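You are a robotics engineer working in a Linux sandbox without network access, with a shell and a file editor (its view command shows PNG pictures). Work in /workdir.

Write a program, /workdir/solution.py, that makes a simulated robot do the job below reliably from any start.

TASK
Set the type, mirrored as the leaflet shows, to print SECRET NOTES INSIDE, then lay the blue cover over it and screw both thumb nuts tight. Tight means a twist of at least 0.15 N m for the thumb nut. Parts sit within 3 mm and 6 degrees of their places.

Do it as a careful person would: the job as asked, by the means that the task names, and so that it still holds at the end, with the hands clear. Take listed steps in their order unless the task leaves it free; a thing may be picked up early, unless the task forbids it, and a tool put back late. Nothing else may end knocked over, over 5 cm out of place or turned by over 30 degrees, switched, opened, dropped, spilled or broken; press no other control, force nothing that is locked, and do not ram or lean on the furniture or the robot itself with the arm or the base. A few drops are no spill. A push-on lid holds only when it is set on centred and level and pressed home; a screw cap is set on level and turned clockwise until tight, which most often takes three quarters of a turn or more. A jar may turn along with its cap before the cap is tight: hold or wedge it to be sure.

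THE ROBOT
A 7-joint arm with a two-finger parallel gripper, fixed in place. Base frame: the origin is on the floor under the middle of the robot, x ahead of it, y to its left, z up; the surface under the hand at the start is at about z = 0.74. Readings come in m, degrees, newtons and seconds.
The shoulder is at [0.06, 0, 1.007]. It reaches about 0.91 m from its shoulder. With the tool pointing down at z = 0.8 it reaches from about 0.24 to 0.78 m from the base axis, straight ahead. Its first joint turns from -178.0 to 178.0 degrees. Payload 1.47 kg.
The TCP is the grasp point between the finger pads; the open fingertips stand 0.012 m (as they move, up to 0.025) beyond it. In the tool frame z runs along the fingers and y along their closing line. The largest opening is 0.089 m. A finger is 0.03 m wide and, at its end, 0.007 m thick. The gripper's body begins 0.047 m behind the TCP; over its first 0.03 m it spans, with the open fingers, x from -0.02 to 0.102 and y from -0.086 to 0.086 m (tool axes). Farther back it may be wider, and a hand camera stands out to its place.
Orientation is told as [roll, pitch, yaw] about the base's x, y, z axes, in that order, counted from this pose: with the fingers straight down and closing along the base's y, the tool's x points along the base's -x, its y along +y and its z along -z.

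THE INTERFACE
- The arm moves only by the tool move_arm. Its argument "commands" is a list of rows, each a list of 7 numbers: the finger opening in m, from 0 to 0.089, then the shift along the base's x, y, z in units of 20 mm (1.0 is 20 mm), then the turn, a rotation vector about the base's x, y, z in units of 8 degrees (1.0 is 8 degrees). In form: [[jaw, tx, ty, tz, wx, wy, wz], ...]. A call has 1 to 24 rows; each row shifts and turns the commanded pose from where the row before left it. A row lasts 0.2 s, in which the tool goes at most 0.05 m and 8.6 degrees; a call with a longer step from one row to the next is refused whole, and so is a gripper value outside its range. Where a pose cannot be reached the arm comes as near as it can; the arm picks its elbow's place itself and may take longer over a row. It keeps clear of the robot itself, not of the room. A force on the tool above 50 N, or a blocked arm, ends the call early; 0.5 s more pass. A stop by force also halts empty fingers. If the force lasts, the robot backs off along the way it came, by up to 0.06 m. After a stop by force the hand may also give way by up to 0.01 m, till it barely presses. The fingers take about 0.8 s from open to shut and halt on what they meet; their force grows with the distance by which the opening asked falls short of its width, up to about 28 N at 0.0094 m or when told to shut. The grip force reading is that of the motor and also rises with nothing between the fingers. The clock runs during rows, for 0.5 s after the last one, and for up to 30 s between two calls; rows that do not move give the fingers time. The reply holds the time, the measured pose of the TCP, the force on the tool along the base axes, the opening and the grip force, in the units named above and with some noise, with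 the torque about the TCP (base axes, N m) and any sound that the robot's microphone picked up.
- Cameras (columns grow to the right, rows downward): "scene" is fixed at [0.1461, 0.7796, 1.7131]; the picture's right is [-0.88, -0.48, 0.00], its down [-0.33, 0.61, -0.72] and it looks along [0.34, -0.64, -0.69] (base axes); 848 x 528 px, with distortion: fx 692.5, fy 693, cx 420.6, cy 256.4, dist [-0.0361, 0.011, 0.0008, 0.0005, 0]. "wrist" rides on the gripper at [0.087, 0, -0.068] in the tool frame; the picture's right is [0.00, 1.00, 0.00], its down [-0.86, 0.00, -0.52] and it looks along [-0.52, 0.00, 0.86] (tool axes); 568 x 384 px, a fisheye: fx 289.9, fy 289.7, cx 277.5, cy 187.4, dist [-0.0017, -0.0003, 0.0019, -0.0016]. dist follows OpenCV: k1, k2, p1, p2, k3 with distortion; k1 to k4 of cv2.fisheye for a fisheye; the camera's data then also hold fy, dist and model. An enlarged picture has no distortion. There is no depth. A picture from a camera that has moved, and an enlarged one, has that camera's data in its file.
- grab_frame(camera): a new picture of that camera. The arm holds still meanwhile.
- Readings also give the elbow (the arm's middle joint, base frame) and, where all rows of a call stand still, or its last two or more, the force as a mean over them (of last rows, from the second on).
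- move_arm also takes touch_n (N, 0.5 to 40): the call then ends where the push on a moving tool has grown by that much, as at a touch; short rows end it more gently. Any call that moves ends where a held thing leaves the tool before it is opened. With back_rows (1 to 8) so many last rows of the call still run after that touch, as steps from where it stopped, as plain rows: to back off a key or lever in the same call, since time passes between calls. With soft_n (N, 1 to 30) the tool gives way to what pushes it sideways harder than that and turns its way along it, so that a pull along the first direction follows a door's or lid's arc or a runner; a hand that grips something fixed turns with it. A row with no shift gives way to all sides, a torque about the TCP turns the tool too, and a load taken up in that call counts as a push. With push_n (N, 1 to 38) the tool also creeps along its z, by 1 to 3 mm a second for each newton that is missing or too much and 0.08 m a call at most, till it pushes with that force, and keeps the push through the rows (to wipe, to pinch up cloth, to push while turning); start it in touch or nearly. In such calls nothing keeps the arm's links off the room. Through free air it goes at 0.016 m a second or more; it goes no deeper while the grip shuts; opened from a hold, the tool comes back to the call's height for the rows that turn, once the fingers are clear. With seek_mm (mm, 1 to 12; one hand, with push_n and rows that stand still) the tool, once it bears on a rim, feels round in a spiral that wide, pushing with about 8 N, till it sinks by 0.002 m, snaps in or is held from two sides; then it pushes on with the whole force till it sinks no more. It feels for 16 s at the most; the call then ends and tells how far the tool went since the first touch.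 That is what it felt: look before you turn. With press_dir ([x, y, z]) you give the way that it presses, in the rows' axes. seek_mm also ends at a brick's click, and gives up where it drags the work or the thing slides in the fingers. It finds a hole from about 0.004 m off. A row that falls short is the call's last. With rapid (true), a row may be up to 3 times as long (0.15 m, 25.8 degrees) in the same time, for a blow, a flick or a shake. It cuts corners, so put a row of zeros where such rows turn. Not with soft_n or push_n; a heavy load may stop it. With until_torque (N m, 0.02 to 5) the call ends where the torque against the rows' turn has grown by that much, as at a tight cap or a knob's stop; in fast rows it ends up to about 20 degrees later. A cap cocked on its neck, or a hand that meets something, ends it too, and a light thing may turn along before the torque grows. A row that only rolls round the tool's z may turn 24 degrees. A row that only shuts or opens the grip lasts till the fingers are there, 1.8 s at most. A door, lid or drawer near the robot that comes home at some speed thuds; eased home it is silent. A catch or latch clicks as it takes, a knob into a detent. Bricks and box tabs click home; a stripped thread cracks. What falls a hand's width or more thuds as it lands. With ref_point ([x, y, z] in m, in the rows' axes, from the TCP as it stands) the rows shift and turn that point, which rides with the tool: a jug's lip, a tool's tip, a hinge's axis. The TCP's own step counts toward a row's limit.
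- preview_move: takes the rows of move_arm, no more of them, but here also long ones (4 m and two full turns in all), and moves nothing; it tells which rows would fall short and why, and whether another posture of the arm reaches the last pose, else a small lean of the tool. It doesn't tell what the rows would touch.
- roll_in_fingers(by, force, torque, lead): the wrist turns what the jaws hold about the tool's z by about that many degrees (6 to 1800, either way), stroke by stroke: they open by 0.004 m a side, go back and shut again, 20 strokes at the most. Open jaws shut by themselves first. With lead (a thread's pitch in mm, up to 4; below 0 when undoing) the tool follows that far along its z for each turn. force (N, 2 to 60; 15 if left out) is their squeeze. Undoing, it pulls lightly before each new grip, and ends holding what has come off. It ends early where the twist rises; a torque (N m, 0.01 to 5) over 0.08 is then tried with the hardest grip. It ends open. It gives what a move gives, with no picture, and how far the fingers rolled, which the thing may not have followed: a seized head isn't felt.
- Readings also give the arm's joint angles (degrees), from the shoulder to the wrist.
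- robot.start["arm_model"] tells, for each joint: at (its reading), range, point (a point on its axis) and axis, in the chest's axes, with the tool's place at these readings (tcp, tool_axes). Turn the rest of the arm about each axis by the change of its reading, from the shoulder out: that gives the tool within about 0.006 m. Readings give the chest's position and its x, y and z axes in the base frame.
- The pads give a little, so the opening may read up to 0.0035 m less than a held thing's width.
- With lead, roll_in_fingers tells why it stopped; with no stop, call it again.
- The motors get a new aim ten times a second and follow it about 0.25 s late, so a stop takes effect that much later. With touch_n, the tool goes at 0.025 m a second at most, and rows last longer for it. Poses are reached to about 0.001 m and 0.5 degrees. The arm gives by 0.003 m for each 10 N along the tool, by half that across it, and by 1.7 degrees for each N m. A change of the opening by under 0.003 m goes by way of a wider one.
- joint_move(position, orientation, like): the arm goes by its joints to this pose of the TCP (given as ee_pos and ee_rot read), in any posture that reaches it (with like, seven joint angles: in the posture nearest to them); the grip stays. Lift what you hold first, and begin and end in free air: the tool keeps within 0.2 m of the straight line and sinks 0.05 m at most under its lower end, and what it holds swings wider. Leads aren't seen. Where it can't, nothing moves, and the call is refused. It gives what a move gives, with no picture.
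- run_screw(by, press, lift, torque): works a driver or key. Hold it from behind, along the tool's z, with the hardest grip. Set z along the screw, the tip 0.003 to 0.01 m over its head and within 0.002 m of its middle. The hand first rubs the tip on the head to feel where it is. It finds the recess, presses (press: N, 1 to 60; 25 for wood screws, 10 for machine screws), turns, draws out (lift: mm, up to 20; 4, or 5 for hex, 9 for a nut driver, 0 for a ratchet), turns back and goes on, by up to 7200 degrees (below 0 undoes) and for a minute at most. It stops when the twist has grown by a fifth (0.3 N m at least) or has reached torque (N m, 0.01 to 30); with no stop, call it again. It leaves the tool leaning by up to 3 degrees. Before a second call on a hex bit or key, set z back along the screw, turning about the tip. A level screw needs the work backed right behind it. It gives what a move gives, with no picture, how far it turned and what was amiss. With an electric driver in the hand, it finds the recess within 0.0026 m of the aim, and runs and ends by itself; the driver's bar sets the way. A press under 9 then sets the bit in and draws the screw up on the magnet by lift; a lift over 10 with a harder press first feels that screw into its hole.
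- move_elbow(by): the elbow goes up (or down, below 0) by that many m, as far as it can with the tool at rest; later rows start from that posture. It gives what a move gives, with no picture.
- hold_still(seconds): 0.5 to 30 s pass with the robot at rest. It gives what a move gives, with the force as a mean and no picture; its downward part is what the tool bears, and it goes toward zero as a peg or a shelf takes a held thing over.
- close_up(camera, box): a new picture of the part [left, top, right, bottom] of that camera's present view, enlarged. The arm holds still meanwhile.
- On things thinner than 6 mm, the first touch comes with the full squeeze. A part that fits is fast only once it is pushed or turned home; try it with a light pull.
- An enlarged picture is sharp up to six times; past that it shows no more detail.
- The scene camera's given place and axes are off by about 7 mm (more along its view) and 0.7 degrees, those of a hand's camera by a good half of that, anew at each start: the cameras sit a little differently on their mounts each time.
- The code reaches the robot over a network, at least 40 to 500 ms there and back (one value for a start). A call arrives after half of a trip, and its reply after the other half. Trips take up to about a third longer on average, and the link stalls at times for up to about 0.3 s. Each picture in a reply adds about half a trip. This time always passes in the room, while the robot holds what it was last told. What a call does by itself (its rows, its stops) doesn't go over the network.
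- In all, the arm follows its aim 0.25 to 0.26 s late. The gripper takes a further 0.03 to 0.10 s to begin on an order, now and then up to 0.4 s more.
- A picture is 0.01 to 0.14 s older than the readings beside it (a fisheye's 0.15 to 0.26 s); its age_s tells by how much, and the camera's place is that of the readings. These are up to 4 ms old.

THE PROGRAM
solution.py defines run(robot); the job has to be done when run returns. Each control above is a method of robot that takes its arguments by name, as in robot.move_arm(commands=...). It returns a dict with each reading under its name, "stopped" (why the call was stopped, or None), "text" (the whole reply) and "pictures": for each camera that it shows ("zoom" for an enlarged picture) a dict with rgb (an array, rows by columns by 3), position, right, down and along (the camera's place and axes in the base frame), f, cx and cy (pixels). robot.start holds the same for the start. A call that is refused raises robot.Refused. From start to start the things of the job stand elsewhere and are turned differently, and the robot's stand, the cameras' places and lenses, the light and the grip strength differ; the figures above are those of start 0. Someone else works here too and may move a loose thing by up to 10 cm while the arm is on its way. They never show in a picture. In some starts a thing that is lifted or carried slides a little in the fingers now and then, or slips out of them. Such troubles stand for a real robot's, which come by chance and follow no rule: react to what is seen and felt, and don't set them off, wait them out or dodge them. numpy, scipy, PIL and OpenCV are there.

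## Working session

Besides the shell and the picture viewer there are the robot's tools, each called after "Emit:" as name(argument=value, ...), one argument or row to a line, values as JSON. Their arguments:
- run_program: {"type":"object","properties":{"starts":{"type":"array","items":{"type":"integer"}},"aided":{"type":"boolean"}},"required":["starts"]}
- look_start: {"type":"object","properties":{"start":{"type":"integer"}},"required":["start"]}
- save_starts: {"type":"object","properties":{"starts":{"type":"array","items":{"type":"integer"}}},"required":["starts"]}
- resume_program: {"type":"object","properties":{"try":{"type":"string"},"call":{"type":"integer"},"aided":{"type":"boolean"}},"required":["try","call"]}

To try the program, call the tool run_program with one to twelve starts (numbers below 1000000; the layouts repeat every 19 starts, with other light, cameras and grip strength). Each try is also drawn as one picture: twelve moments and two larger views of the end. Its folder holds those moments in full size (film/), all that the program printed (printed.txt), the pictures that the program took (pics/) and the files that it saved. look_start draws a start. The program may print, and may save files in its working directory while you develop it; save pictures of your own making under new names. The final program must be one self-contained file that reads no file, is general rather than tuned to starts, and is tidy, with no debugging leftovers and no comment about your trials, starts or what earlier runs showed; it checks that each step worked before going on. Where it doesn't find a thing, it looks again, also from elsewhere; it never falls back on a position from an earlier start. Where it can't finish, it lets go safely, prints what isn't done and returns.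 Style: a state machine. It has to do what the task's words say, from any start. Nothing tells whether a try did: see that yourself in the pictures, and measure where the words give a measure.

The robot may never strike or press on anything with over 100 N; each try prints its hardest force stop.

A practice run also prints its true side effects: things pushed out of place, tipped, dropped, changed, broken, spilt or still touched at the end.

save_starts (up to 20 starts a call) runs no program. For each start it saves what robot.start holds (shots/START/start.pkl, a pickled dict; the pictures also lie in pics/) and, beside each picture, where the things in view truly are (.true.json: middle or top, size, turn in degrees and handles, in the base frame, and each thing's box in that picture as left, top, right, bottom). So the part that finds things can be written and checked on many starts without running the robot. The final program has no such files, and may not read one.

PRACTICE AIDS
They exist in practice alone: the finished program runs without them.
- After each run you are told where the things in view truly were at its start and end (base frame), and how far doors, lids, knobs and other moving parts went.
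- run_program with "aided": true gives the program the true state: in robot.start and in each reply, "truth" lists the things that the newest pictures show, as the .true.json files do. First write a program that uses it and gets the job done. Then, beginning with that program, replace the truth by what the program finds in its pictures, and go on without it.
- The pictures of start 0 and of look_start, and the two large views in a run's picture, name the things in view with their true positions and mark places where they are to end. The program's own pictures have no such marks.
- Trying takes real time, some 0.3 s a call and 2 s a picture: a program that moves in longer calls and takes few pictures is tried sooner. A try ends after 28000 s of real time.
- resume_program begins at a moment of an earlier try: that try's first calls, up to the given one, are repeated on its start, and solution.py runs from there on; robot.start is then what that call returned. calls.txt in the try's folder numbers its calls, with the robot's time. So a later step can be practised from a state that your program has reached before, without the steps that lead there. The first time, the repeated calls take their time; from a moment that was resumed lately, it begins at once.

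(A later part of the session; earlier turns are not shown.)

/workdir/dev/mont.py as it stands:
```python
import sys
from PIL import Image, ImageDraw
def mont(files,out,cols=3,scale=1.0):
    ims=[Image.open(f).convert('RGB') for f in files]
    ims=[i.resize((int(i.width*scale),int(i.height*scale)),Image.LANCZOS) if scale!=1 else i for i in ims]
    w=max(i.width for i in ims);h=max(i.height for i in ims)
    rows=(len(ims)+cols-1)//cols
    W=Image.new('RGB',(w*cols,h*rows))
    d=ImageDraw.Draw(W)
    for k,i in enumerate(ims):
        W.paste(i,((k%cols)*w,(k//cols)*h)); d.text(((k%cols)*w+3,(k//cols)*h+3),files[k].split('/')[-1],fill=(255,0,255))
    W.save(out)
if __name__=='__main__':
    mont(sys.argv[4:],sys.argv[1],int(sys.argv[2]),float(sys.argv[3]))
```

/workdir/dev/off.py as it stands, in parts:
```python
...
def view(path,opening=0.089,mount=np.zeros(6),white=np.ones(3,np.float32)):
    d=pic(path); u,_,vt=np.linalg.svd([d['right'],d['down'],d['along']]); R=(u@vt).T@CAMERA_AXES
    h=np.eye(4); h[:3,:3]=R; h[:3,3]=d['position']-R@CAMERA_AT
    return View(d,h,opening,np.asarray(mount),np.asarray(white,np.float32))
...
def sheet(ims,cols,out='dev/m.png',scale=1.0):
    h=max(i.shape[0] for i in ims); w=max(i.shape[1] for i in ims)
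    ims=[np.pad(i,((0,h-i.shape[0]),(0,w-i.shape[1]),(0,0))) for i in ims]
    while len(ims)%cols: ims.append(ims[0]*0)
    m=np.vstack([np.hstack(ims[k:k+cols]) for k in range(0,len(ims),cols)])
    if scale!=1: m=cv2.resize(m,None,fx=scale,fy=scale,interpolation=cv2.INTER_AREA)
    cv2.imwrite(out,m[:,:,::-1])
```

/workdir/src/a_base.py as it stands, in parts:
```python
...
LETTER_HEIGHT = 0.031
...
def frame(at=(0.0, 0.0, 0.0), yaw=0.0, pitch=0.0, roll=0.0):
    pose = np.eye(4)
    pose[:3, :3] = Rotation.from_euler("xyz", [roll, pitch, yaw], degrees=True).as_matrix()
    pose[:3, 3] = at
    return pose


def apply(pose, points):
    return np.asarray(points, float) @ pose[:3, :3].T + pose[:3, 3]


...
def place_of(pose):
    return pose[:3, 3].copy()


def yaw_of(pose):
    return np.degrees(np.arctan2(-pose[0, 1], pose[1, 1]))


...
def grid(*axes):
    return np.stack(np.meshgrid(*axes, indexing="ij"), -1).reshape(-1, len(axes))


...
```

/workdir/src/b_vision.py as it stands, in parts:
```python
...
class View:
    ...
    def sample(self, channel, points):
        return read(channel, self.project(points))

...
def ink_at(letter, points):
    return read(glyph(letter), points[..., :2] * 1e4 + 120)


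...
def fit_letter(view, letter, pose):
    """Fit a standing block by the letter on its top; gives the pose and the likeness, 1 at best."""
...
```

```bash
cd /workdir; ls runs/010_start0; grep -v '^   #' runs/010_start0/log.txt | cut -c1-260 | head -60; grep -A14 -m1 'STATE set_block' runs/010_start0/log.txt | cut -c1-250
```

```text
calls.txt
film
film.png
log.txt
pics
printed.txt
solution.py
STATE locate 0 None
leaflet [0.8341, 0.0471, 0.7342] -86.0394 [1.0353000164031982, 1.0170999765396118, 0.9466000199317932]
plate found [0.564, -0.012, 0.74] -88.0 0.6866000294685364
STATE calibrate 18 None
calibration [2.4, 0.31, -8.23, -4.42, -5.59, -8.06, 8.28, 5.35, 0.02, -1.85] [0.92, 0.97, 0.96, 0.75, 0.99] [np.int64(196), np.int64(199), np.int64(136), np.int64(213), np.int64(199)] [0.5696, -0.0201, 0.74] -89.8494
leaflet [0.8303, 0.0411, 0.7437] -87.518
STATE survey 53 None
cover [0.7194, -0.0196, 0.7505] -95.4154 0.2411 score 0.7907999753952026 0.8851
seen [('N', 0.6303, -0.326, np.float64(61.2), 0.972), ('E', 0.7827, -0.2982, np.float64(-26.9), 0.976)]
seen [('E', 0.7842, -0.2977, np.float64(-27.3), 0.981), ('R', 0.737, -0.199, np.float64(88.6), 0.976), ('O', 0.6338, -0.1832, np.float64(121.9), 0.972)]
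seen [('T', 0.6503, 0.1544, np.float64(-8.6), 0.983), ('E', 0.6808, 0.2594, np.float64(-78.7), 0.975), ('nut', 0.7457, 0.2565, np.float64(-0.0), 0.556)]
seen [('E', 0.6816, 0.2596, np.float64(-78.9), 0.984), ('E', 0.7402, 0.3039, np.float64(160.8), 0.982), ('nut', 0.7469, 0.2572, np.float64(-0.0), 0.903)]
seen [('T', 0.5302, 0.1677, np.float64(-26.7), 0.979), ('D', 0.4796, 0.1757, np.float64(-100.8), 0.969), ('E', 0.6812, 0.2603, np.float64(-78.9), 0.99), ('E', 0.7396, 0.3046, np.float64(160.9), 0.98), ('nut', 0.7456, 0.2583, np.float64(-0.0), 0.542)]
seen [('T', 0.6497, 0.1553, np.float64(-8.4), 0.989), ('T', 0.5292, 0.1679, np.float64(-26.8), 0.981), ('D', 0.4786, 0.176, np.float64(-100.4), 0.961), ('E', 0.6802, 0.2603, np.float64(-78.8), 0.989), ('nut', 0.7446, 0.2575, np.float64(-0.0), 0.542)]
seen [('N', 0.6312, -0.325, np.float64(60.8), 0.974), ('S', 0.5175, -0.2864, np.float64(-122.9), 0.976), ('S', 0.5979, -0.2768, np.float64(78.0), 0.982), ('E', 0.5604, -0.2008, np.float64(-162.2), 0.98), ('R', 0.7363, -0.1986, np.float64(88.9), 0.982), ('O', 0
seen [('N', 0.6306, -0.3255, np.float64(61.1), 0.978), ('S', 0.5169, -0.2868, np.float64(-122.8), 0.981), ('S', 0.5973, -0.2773, np.float64(78.1), 0.982)]
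seen [('S', 0.5163, -0.2865, np.float64(-123.2), 0.986)]
seen [('S', 0.517, -0.2862, np.float64(-123.2), 0.987), ('I', 0.4175, -0.0559, np.float64(37.4), 0.992), ('nut', 0.4981, -0.1735, np.float64(-0.0), 0.806)]
seen [('I', 0.4182, -0.0557, np.float64(37.3), 0.989), ('C', 0.3142, 0.1152, np.float64(60.1), 0.966), ('T', 0.5291, 0.1677, np.float64(-26.9), 0.993), ('D', 0.4786, 0.1757, np.float64(-100.7), 0.984)]
seen []
missing {'S': 1, 'N': 1, 'I': 1}
STATE choose 124 None
STATE fetch 124 ('S', [0.5973, -0.2773, 0.74], 78)
seen [('S', 0.5974, -0.2772, np.float64(77.8), 0.973)]
grasp [0.5966, -0.2811, 0.778] 77.845 -0.0 True
STATE set_block 134 ('S', [0.5974, -0.2772, 0.74], 78)
STATE dropped 138 ('S', [0.5974, -0.2772, 0.74], 78)
DROPPED S
STATE look_around 138 ('S', [0.5983, -0.2268, 0.8365], 126)
seen [('N', 0.5902, -0.4151, np.float64(104.9), 0.971), ('N', 0.6312, -0.3251, np.float64(61.0), 0.965), ('E', 0.7835, -0.2974, np.float64(-27.1), 0.978), ('S', 0.5175, -0.2866, np.float64(-123.1), 0.955), ('E', 0.5604, -0.2009, np.float64(-162.1), 0.975), ('R
STATE choose 143 ('S', [0.5983, -0.2268, 0.8365], 126)
STATE fetch 143 ('S', [0.5175, -0.2866, 0.74], -123)
seen []
STATE look_around 147 ('S', [0.5175, -0.2866, 0.74], -123)
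seen [('N', 0.5897, -0.4152, np.float64(104.7), 0.977), ('N', 0.6307, -0.3253, np.float64(61.5), 0.969), ('S', 0.517, -0.2867, np.float64(-123.0), 0.973), ('S', 0.5959, -0.2584, np.float64(94.3), 0.982), ('E', 0.5598, -0.2012, np.float64(-162.2), 0.986), ('O',
STATE choose 152 ('S', [0.5175, -0.2866, 0.74], -123)
STATE fetch 152 ('S', [0.5959, -0.2584, 0.74], 94)
seen [('S', 0.5958, -0.2587, np.float64(93.8), 0.962)]
grasp [0.5961, -0.2627, 0.778] 93.8231 -0.0 True
STATE set_block 162 ('S', [0.5958, -0.2587, 0.74], 94)
held [0.58, -0.08, 0.0, 0.0] [0.659, 0.21, 0.054] [-0.25, 0.06, 1.09, 0.13] [0.665, 0.219, 0.125]
STATE park 175 ('S', [0.5958, -0.2587, 0.74], 94)
STATE choose 187 ('S', [0.45, 0.015, 0.74], -178)
STATE fetch 187 ('S', [0.45, 0.015, 0.74], -178)
seen [('S', 0.4495, 0.0144, np.float64(-178.3), 0.892)]
grasp [0.4535, 0.0145, 0.778] -178.2971 -0.0 True
STATE set_block 193 ('S', [0.4495, 0.0144, 0.74], -178)
held [-0.24, 0.18, 0.0, 0.0] [0.638, 0.227, 0.044] [-1.82, 0.16, 1.95, -0.15] [0.654, 0.228, 0.105]
STATE park 204 ('S', [0.4495, 0.0144, 0.74], -178)
STATE choose 215 ('S', [0.45, 0.015, 0.74], -178)
STATE fetch 215 ('S', [0.45, 0.015, 0.74], -178)
seen [('S', 0.4496, 0.0138, np.float64(-177.9), 0.893)]
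grasp [0.4536, 0.0139, 0.778] -177.8814 -0.0 True
STATE set_block 223 ('S', [0.4496, 0.0138, 0.74], -178)
STATE park 223 ('S', [0.4496, 0.0138, 0.74], -178)
STATE choose 231 ('S', [0.45, 0.015, 0.74], -178)
STATE fetch 231 ('S', [0.45, 0.015, 0.74], -178)
seen [('S', 0.4508, 0.0142, np.float64(-177.9), 0.893)]
grasp [0.4548, 0.0144, 0.778] -177.9324 -0.0 True
STATE set_block 239 ('S', [0.4508, 0.0142, 0.74], -178)
STATE set_block 134 ('S', [0.5974, -0.2772, 0.74], 78)
   #50 t 114.0 [0.5983, -0.2268, 0.8365] [0.2, 0.0, 126.1] F [0.9, 0.1, -0.4] Tz -0.03 w 0.0 q [-32, 30, 11, 98, -7, 52, 36] stopped in row 10: the held thing left the tool; the commanded pose is now the measured one
STATE dropped 138 ('S', [0.5974, -0.2772, 0.74], 78)
DROPPED S
   #51 t 115.2 [0.5979, -0.2275, 0.837] [0.2, 0.1, 126.0] F [-0.2, -0.2, 0.5] Tz 0.04 w 0.0 q [-32, 30, 11, 98, -7, 52, 36]
STATE look_around 138 ('S', [0.5983, -0.2268, 0.8365], 126)
   #52 t 118.0 [0.5275, -0.2262, 0.9722] [-0.2, 25.2, 180.0] F [-0.2, 0.4, 0.3] Tz 0.0 w 0.0889 q [-46, -4, 16, 128, 23, 36, -46]
   #53 picture opening 0.0889
seen [('N', 0.5902, -0.4151, np.float64(104.9), 0.971), ('N', 0.6312, -0.3251, np.float64(61.0), 0.965), ('E', 0.7835, -0.2974, np.float64(-27.1), 0.978), ('S', 0.5175, -0.2866, np.float64(-123.1), 0.955), ('E', 0.5604, -0.2009, np.float64(-162.1), 0
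STATE choose 143 ('S', [0.5983, -0.2268, 0.8365], 126)
STATE fetch 143 ('S', [0.5175, -0.2866, 0.74], -123)
   #54 t 122.8 [0.5183, -0.2832, 0.8418] [-0.2, -0.3, -123.1] F [0.8, 0.0, 0.0] Tz 0.04 w 0.0328 q [-45, 22, 15, 110, -8, 49, -83]
   #55 picture opening 0.0328
seen []
STATE look_around 147 ('S', [0.5175, -0.2866, 0.74], -123)
```

```bash
cd /workdir; grep -B1 -E '^(seen|held)' runs/010_start0/log.txt | grep picture | tail -n +13 | head -12 | tr '\n' ' '; ls runs/010_start0/pics/*.png | sed 's/.*\///' | tail -n +24 | head -14 | tr '\n' ' '; head -70 runs/010_start0/calls.txt | tail -22 | cut -c1-100; python3 dev/mont.py dev/m.png 4 0.75 $(ls runs/010_start0/pics/*_zoom.png | tail -n +19 | head -8)
```

```text
   #46 picture opening 0.0333    #53 picture opening 0.0889    #55 picture opening 0.0328    #57 picture opening 0.089    #59 picture opening 0.0329    #67 picture opening 0.0189    #73 picture opening 0.0331    #79 picture opening 0.0188    #85 picture opening 0.0328    #95 picture opening 0.0328    #101 picture opening 0.0187    #105 picture opening 0.0887 056_zoom.png 059_zoom.png 068_zoom.png 070_zoom.png 073_zoom.png 075_zoom.png 085_zoom.png 093_zoom.png 100_zoom.png 107_zoom.png 119_zoom.png 126_zoom.png 130_zoom.png 133_zoom.png 49 111.2 s move_arm
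50 114.0 s move_arm
51 115.2 s move_arm
52 118.0 s move_arm
53 118.4 s close_up
54 122.8 s move_arm
55 123.2 s close_up
56 126.6 s move_arm
57 127.0 s close_up
58 131.7 s move_arm
59 132.1 s close_up
60 135.8 s move_arm
61 136.9 s move_arm
62 137.9 s move_arm
63 139.2 s move_arm
64 144.9 s move_arm
65 146.1 s move_arm
66 148.6 s move_arm
67 148.9 s close_up
68 155.2 s move_arm
69 159.7 s move_arm
70 161.0 s move_arm
```

View /workdir/dev/m.png

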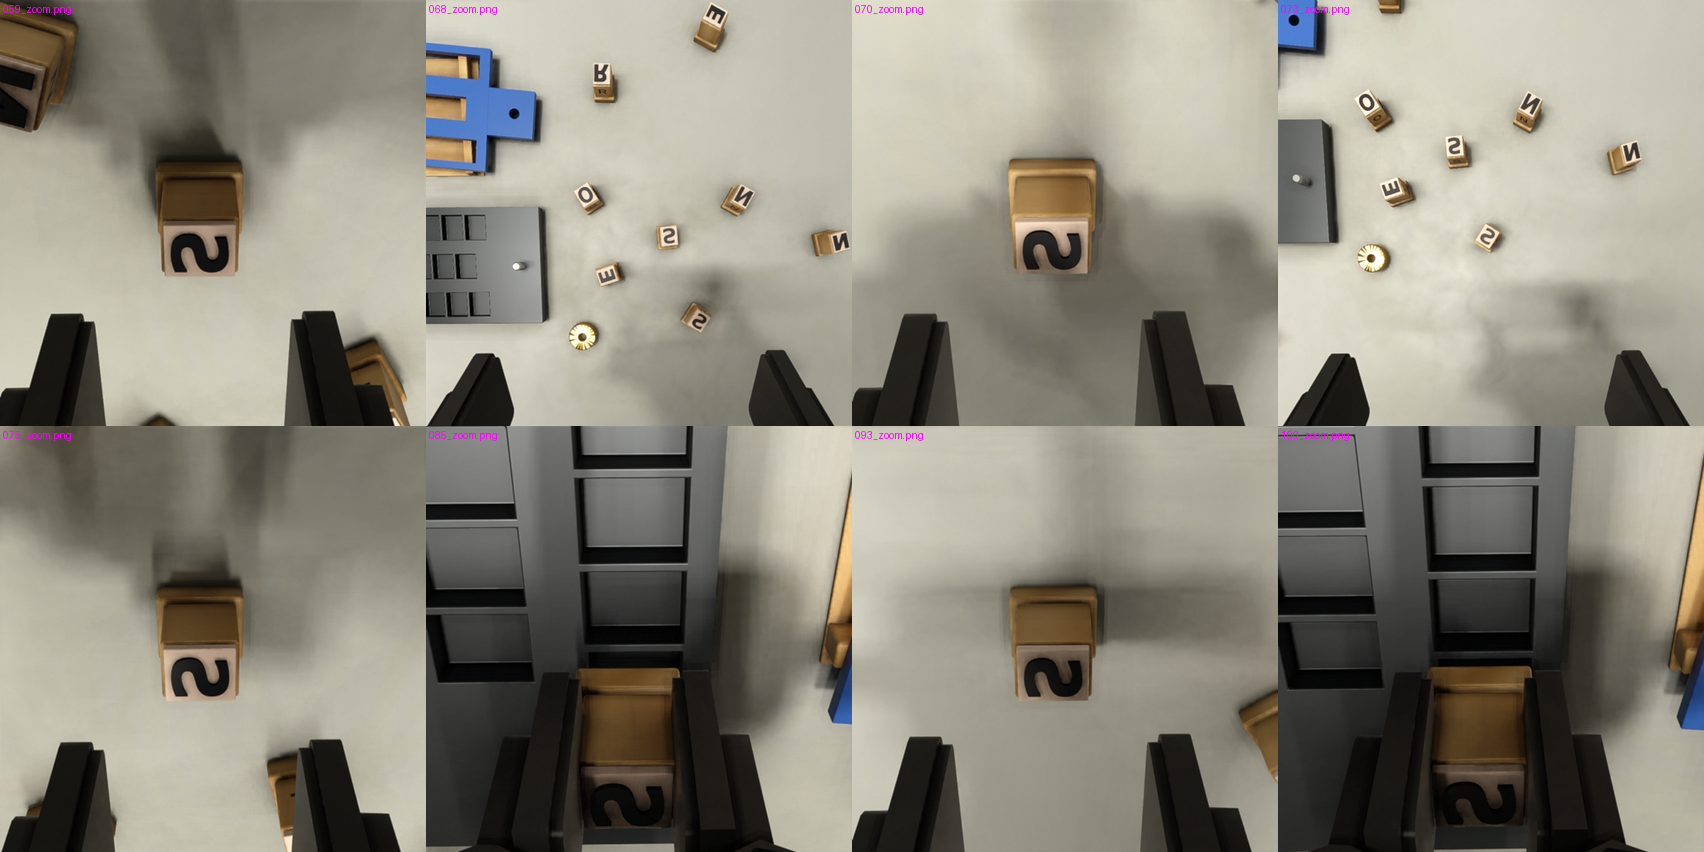

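```bash
cd /workdir; cat > dev/t14.py <<'E'
from off import *
m=np.array([2.4,0.31,-8.23,-4.42,-5.59,-8.06])/1000; w=[1.035,1.017,0.947]
ims=[]
G=grid(np.linspace(-0.011,0.011,111),np.linspace(-0.011,0.011,111),[LETTER_HEIGHT])
for n,op,pose in (('059',0.033,frame((0.5974,-0.2772,0.74),77.8)),('070',0.033,frame((0.517,-0.2866,0.74),-123)),('093',0.033,frame((0.4495,0.0144,0.74),-178.3)),('085',0.019,None),('100',0.019,None)):
    v=view(f'runs/010_start0/pics/{n}_zoom.png',op,m,w)
    if pose is None: pose=v.hand@frame((0.004,0,-0.038))
    for flip in (0,180):
        p,sc=fit_letter(v,'S',pose@frame(yaw=flip)); print(n,flip,place_of(p).round(4),round(yaw_of(p),1),round(sc,3))
        g=v.sample(v.grey,apply(p,G)).reshape(111,111); g=np.uint8(np.clip(g/np.percentile(g[25:85,25:85],97)*230,0,255)); im=cv2.resize(np.dstack([g]*3),None,fx=3,fy=3,interpolation=cv2.INTER_CUBIC)
        ink=cv2.resize(ink_at('S',G).reshape(111,111),None,fx=3,fy=3); cs,_=cv2.findContours(np.uint8(ink>0.5),cv2.RETR_LIST,cv2.CHAIN_APPROX_NONE); cv2.drawContours(im,cs,-1,(255,0,0),1); ims.append(im)
sheet(ims[::2]+ims[1::2],5)
E
python3 dev/t14.py
```

```text
059 0 [ 0.5974 -0.2771  0.74  ] 77.8 0.973
059 180 [ 0.5974 -0.277   0.74  ] -103.3 0.947
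070 0 [ 0.5171 -0.2868  0.74  ] -122.0 0.869
070 180 [ 0.5171 -0.2869  0.74  ] 56.4 0.844
093 0 [0.4495 0.0144 0.74  ] -178.3 0.892
093 180 [0.4494 0.0144 0.74  ] 1.0 0.877
085 0 [ 0.6055 -0.0695  0.7682] -90.0 0.71
085 180 [ 0.6056 -0.0697  0.7682] 91.0 0.691
100 0 [ 0.6063 -0.0677  0.7677] -89.1 0.687
100 180 [ 0.6064 -0.0679  0.7677] 92.0 0.668
```

View /workdir/dev/m.png

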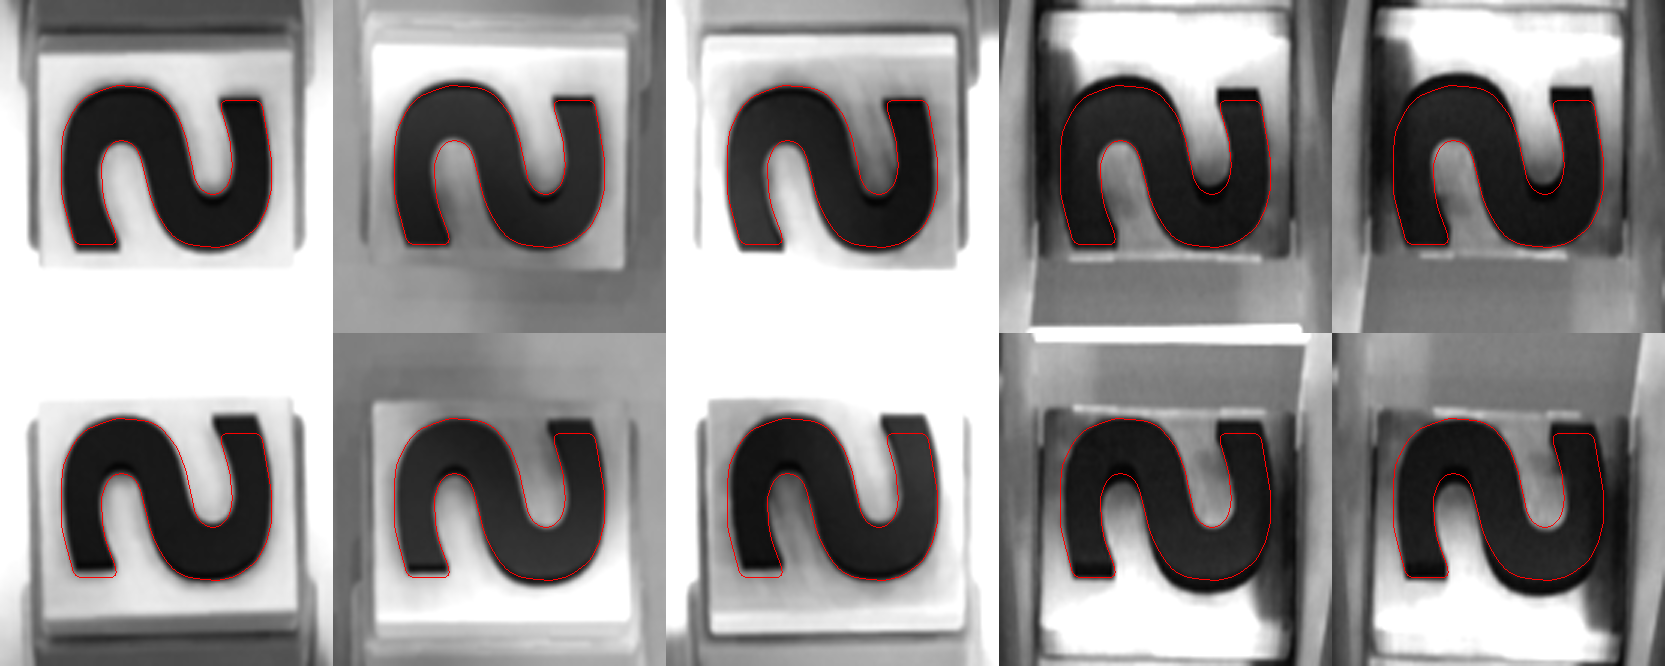

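```bash
cd /workdir && wc -l src/*.py && cat dev/build.sh && cat src/a_base.py
```

```text
  197 src/a_base.py
  457 src/b_vision.py
   82 src/c_arm.py
  179 src/d_world.py
  371 src/e_job.py
   16 src/f_rest.py
 1302 total
#!/bin/bash
cd /workdir; cat src/[a-z]_*.py $1 > solution.py; python3 -m py_compile solution.py && echo built
"""Set the type SECRET NOTES INSIDE, lay the blue cover over it and tighten both thumb nuts.

Lengths are in m, angles in degrees, poses are 4 x 4 matrices in the base frame. The hand's
frame has its origin in the TCP, z up the tool, y along the closing line and the camera on -x.
"""
import itertools
from collections import Counter
from dataclasses import dataclass
from functools import cache

import cv2
import numpy as np
from scipy.ndimage import gaussian_filter1d, map_coordinates
from scipy.optimize import least_squares, minimize
from scipy.spatial import cKDTree
from scipy.spatial.transform import Rotation

import time  #DBG
_LOG = []  #DBG
def log(*a):  #DBG
    line = ' '.join(str(np.round(x, 4).tolist()) if isinstance(x, (np.ndarray, float, np.floating)) else str(x) for x in a)  #DBG
    if _LOG: _LOG[0].write(line + '\n'); _LOG[0].flush()  #DBG
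    else: print(line)  #DBG
# The robot
SHOULDER = np.array([0.06, 0.0, 1.007])
WRIST_BACK, WRIST_OFFSET, WRIST_REACH = 0.2468, 0.076, 0.638
CAMERA_AT = np.array([-0.087, 0.0, 0.068])
CAMERA_AXES = np.array([[0.0, 1.0, 0.0], [0.8558, 0.0, 0.5172], [0.5172, 0.0, -0.8558]])
OPEN = 0.089
CARRY, APPROACH = 0.095, 0.065
UP = np.array([0.0, 0.0, 1.0])
STILL = (np.zeros(3), np.zeros(3))

# The plate: x runs along the lines from left to right, y towards the first line
LINES = ("SECRET", "NOTES", "INSIDE")
CELLS = [(letter, ((len(word) - 1) / 2 - i) * 0.022, (1 - row) * 0.037)
         for row, word in enumerate(LINES) for i, letter in enumerate(word)]
PLATE_HALF, PLATE_TOP, CELL_HALF, CELL_FLOOR = (0.116, 0.056), 0.015, (0.0097, 0.0117), 0.008
STUD_X, STUD_TOP = 0.098, 0.032

# The loose things, each with its origin in the middle of its underside
FOOT = ((-0.0093, -0.0113, 0.0), (0.0093, 0.0113, 0.007))
STEM = ((-0.0078, -0.0097, 0.007), (0.0078, 0.0097, 0.028))
RUBBER = ((-0.0073, -0.00855, 0.028), (0.0073, 0.00855, 0.030))
LETTER_HEIGHT = 0.031
NUT_RADIUS, NUT_HEIGHT = 0.0135, 0.012
COVER_BODY, COVER_TAB, COVER_THICK, COVER_REST = (0.074, 0.054), (0.116, 0.021), 0.004, 0.012
LEAFLET_HALF, LEAFLET_SLOPE, LEAFLET_LEAN = 0.212, 0.305, 30.0

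# Outlines of the mirrored letters in tenths of a mm; a second outline is a hole
GLYPHS = {
    "S": "-22 -69 -39 -61 -47 -53 -54 -33 -52 -11 -48 -4 -35 7 -19 13 10 19 17 24 20 32 14 41 3 44"
         " -16 43 -44 35 -44 63 -4 70 14 70 27 67 41 60 51 47 54 34 52 14 47 5 37 -3 22 -10"
         " -10 -18 -16 -23 -18 -30 -16 -37 -12 -40 0 -44 23 -42 52 -32 52 -61 18 -70 -8 -70",
    "E": "-50 -70 -50 -42 12 -42 12 -11 -43 -11 -43 17 12 17 12 42 -47 42 -47 70 50 70 50 -70",
    "C": "-57 -61 -57 -30 -26 -42 -12 -42 0 -38 10 -32 18 -19 20 0 18 19 10 32 0 38 -12 42 -26 42"
         " -57 30 -57 61 -34 69 -9 70 15 67 31 59 48 42 58 14 58 -14 48 -42 31 -59 15 -67 -9 -70"
         " -34 -69",
    "R": "-61 -70 -42 -27 -35 -15 -26 -6 -38 7 -44 19 -45 41 -37 56 -24 66 -6 70 60 70 60 -70"
         " 24 -70 24 -18 9 -18 3 -21 -5 -30 -24 -70 | -3 12 10 8 24 8 24 43 2 42 -6 37 -9 24",
    "T": "-18 -70 -18 42 -61 42 -61 70 61 70 61 42 18 42 18 -70",
    "N": "-62 -70 -62 70 -27 70 -27 -18 22 70 62 70 62 -70 27 -70 27 18 -22 -70",
    "O": "-13 -70 -37 -60 -54 -40 -62 -13 -62 13 -54 40 -37 60 -13 70 13 70 37 60 54 40 62 13"
         " 62 -13 54 -40 37 -60 13 -70 | -7 -43 7 -43 20 -33 28 -10 28 10 20 33 7 43 -7 43 -20 33"
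         " -28 10 -28 -10 -20 -33",
    "I": "-18 -70 -18 70 18 70 18 -70",
    "D": "-34 -59 -50 -43 -57 -29 -62 0 -57 29 -50 43 -34 59 -18 66 0 70 61 70 61 -70 0 -70"
         " -18 -66 | 6 -42 26 -42 26 42 6 42 -10 35 -20 24 -25 0 -20 -24 -10 -35",
}
SAME_BOTH_WAYS = "NOI"


# ---------------------------------------------------------------- geometry

def frame(at=(0.0, 0.0, 0.0), yaw=0.0, pitch=0.0, roll=0.0):
    pose = np.eye(4)
    pose[:3, :3] = Rotation.from_euler("xyz", [roll, pitch, yaw], degrees=True).as_matrix()
    pose[:3, 3] = at
    return pose


def apply(pose, points):
    return np.asarray(points, float) @ pose[:3, :3].T + pose[:3, 3]


def inverse(pose):
    return np.linalg.inv(pose)


def shifted(pose, by):
    return frame(by) @ pose


def raised(pose, by):
    return shifted(pose, by * UP)


def place_of(pose):
    return pose[:3, 3].copy()


def yaw_of(pose):
    return np.degrees(np.arctan2(-pose[0, 1], pose[1, 1]))


def pitch_of(pose):
    return np.degrees(np.arctan2(-pose[2, 0], pose[2, 2]))


def lean_of(pose):
    return np.degrees(np.arccos(np.clip(pose[2, 2], -1, 1)))


def wrap(angle, period=360.0):
    return (angle + period / 2) % period - period / 2


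def apart(a, b):
    """Horizontal distance between two poses."""
    return np.linalg.norm(a[:2, 3] - b[:2, 3])


def azimuth(point):
    return np.degrees(np.arctan2(point[1] - SHOULDER[1], point[0] - SHOULDER[0]))


def twist_of(pose):
    """The hand's yaw against the arm's plane; the last joint has its ends next to 0 and 360."""
    return (yaw_of(pose) - azimuth(place_of(pose))) % 360


def reachable(pose, spare=0.0, end=20):
    axis = pose[:3, 2]
    flange = place_of(pose) + WRIST_BACK * axis - SHOULDER
    along = flange @ axis
    across = np.linalg.norm(flange - along * axis) - WRIST_OFFSET
    near = np.hypot(*pose[:2, 3]) < 0.26
    return (np.hypot(along, across) <= WRIST_REACH + spare and not near
            and end <= twist_of(pose) <= 360 - end)


def step_from(a, b):
    """The shift and the turn that lead from one pose to another."""
    turn = Rotation.from_matrix(b[:3, :3] @ a[:3, :3].T).as_rotvec(degrees=True)
    return place_of(b) - place_of(a), turn


def between(start, goal, stride=0.04):
    """Hand poses on the straight way to the goal, turning the way that the last joint allows."""
    a, b = place_of(start), place_of(goal)
    turn = wrap(yaw_of(goal) - yaw_of(start))
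    if abs(turn) > 10:
        turn = twist_of(goal) - twist_of(start) + azimuth(b) - azimuth(a)
    tilt = pitch_of(goal) - pitch_of(start)
    count = int(max(np.linalg.norm(b - a) / stride, np.hypot(turn, tilt) / 7.5)) + 1
    return [frame(a + (b - a) * s, yaw_of(start) + turn * s, pitch_of(start) + tilt * s)
            for s in np.arange(1, count + 1) / count]


def camera_over(point, yaw, pitch):
    """The hand pose that puts the camera at this point."""
    return frame(point, yaw, pitch) @ frame(-CAMERA_AT)


def corners(box):
    return np.array(list(itertools.product(*zip(*box))))


def grid(*axes):
    return np.stack(np.meshgrid(*axes, indexing="ij"), -1).reshape(-1, len(axes))


def circle(radius, z, count=24):
    angle = np.arange(count) * 2 * np.pi / count
    return np.stack([radius * np.cos(angle), radius * np.sin(angle), np.full(count, z)], 1)


def fingertip(opening):
    """How far the fingertips stand beyond the TCP."""
    return np.interp(opening, [0.02, 0.04, 0.06, OPEN], [0.0254, 0.0241, 0.0211, 0.012])


def hand_boxes(opening):
    """The hand as boxes: fingertips, fingers, their links and the body, then what lies behind."""
    half, tip, links = opening / 2, fingertip(opening), 0.052 + 0.4 * opening
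    return np.array([
        ((-0.015, half, -tip), (0.015, half + 0.007, 0.018 - tip)),
        ((-0.015, -half - 0.007, -tip), (0.015, -half, 0.018 - tip)),
        ((-0.016, half, 0.018 - tip), (0.016, half + 0.017, 0.05)),
        ((-0.016, -half - 0.017, 0.018 - tip), (0.016, -half, 0.05)),
        ((-0.016, -links, 0.035), (0.016, links, 0.08)),
        ((-0.025, -0.052, 0.047), (0.025, 0.052, 0.08)),
        ((-0.038, -links, 0.08), (0.057, links, 0.14)),
        ((-0.110, -0.020, 0.05), (-0.030, 0.020, 0.125)),
        ((-0.060, -0.060, 0.14), (0.060, 0.060, 0.30))])
```

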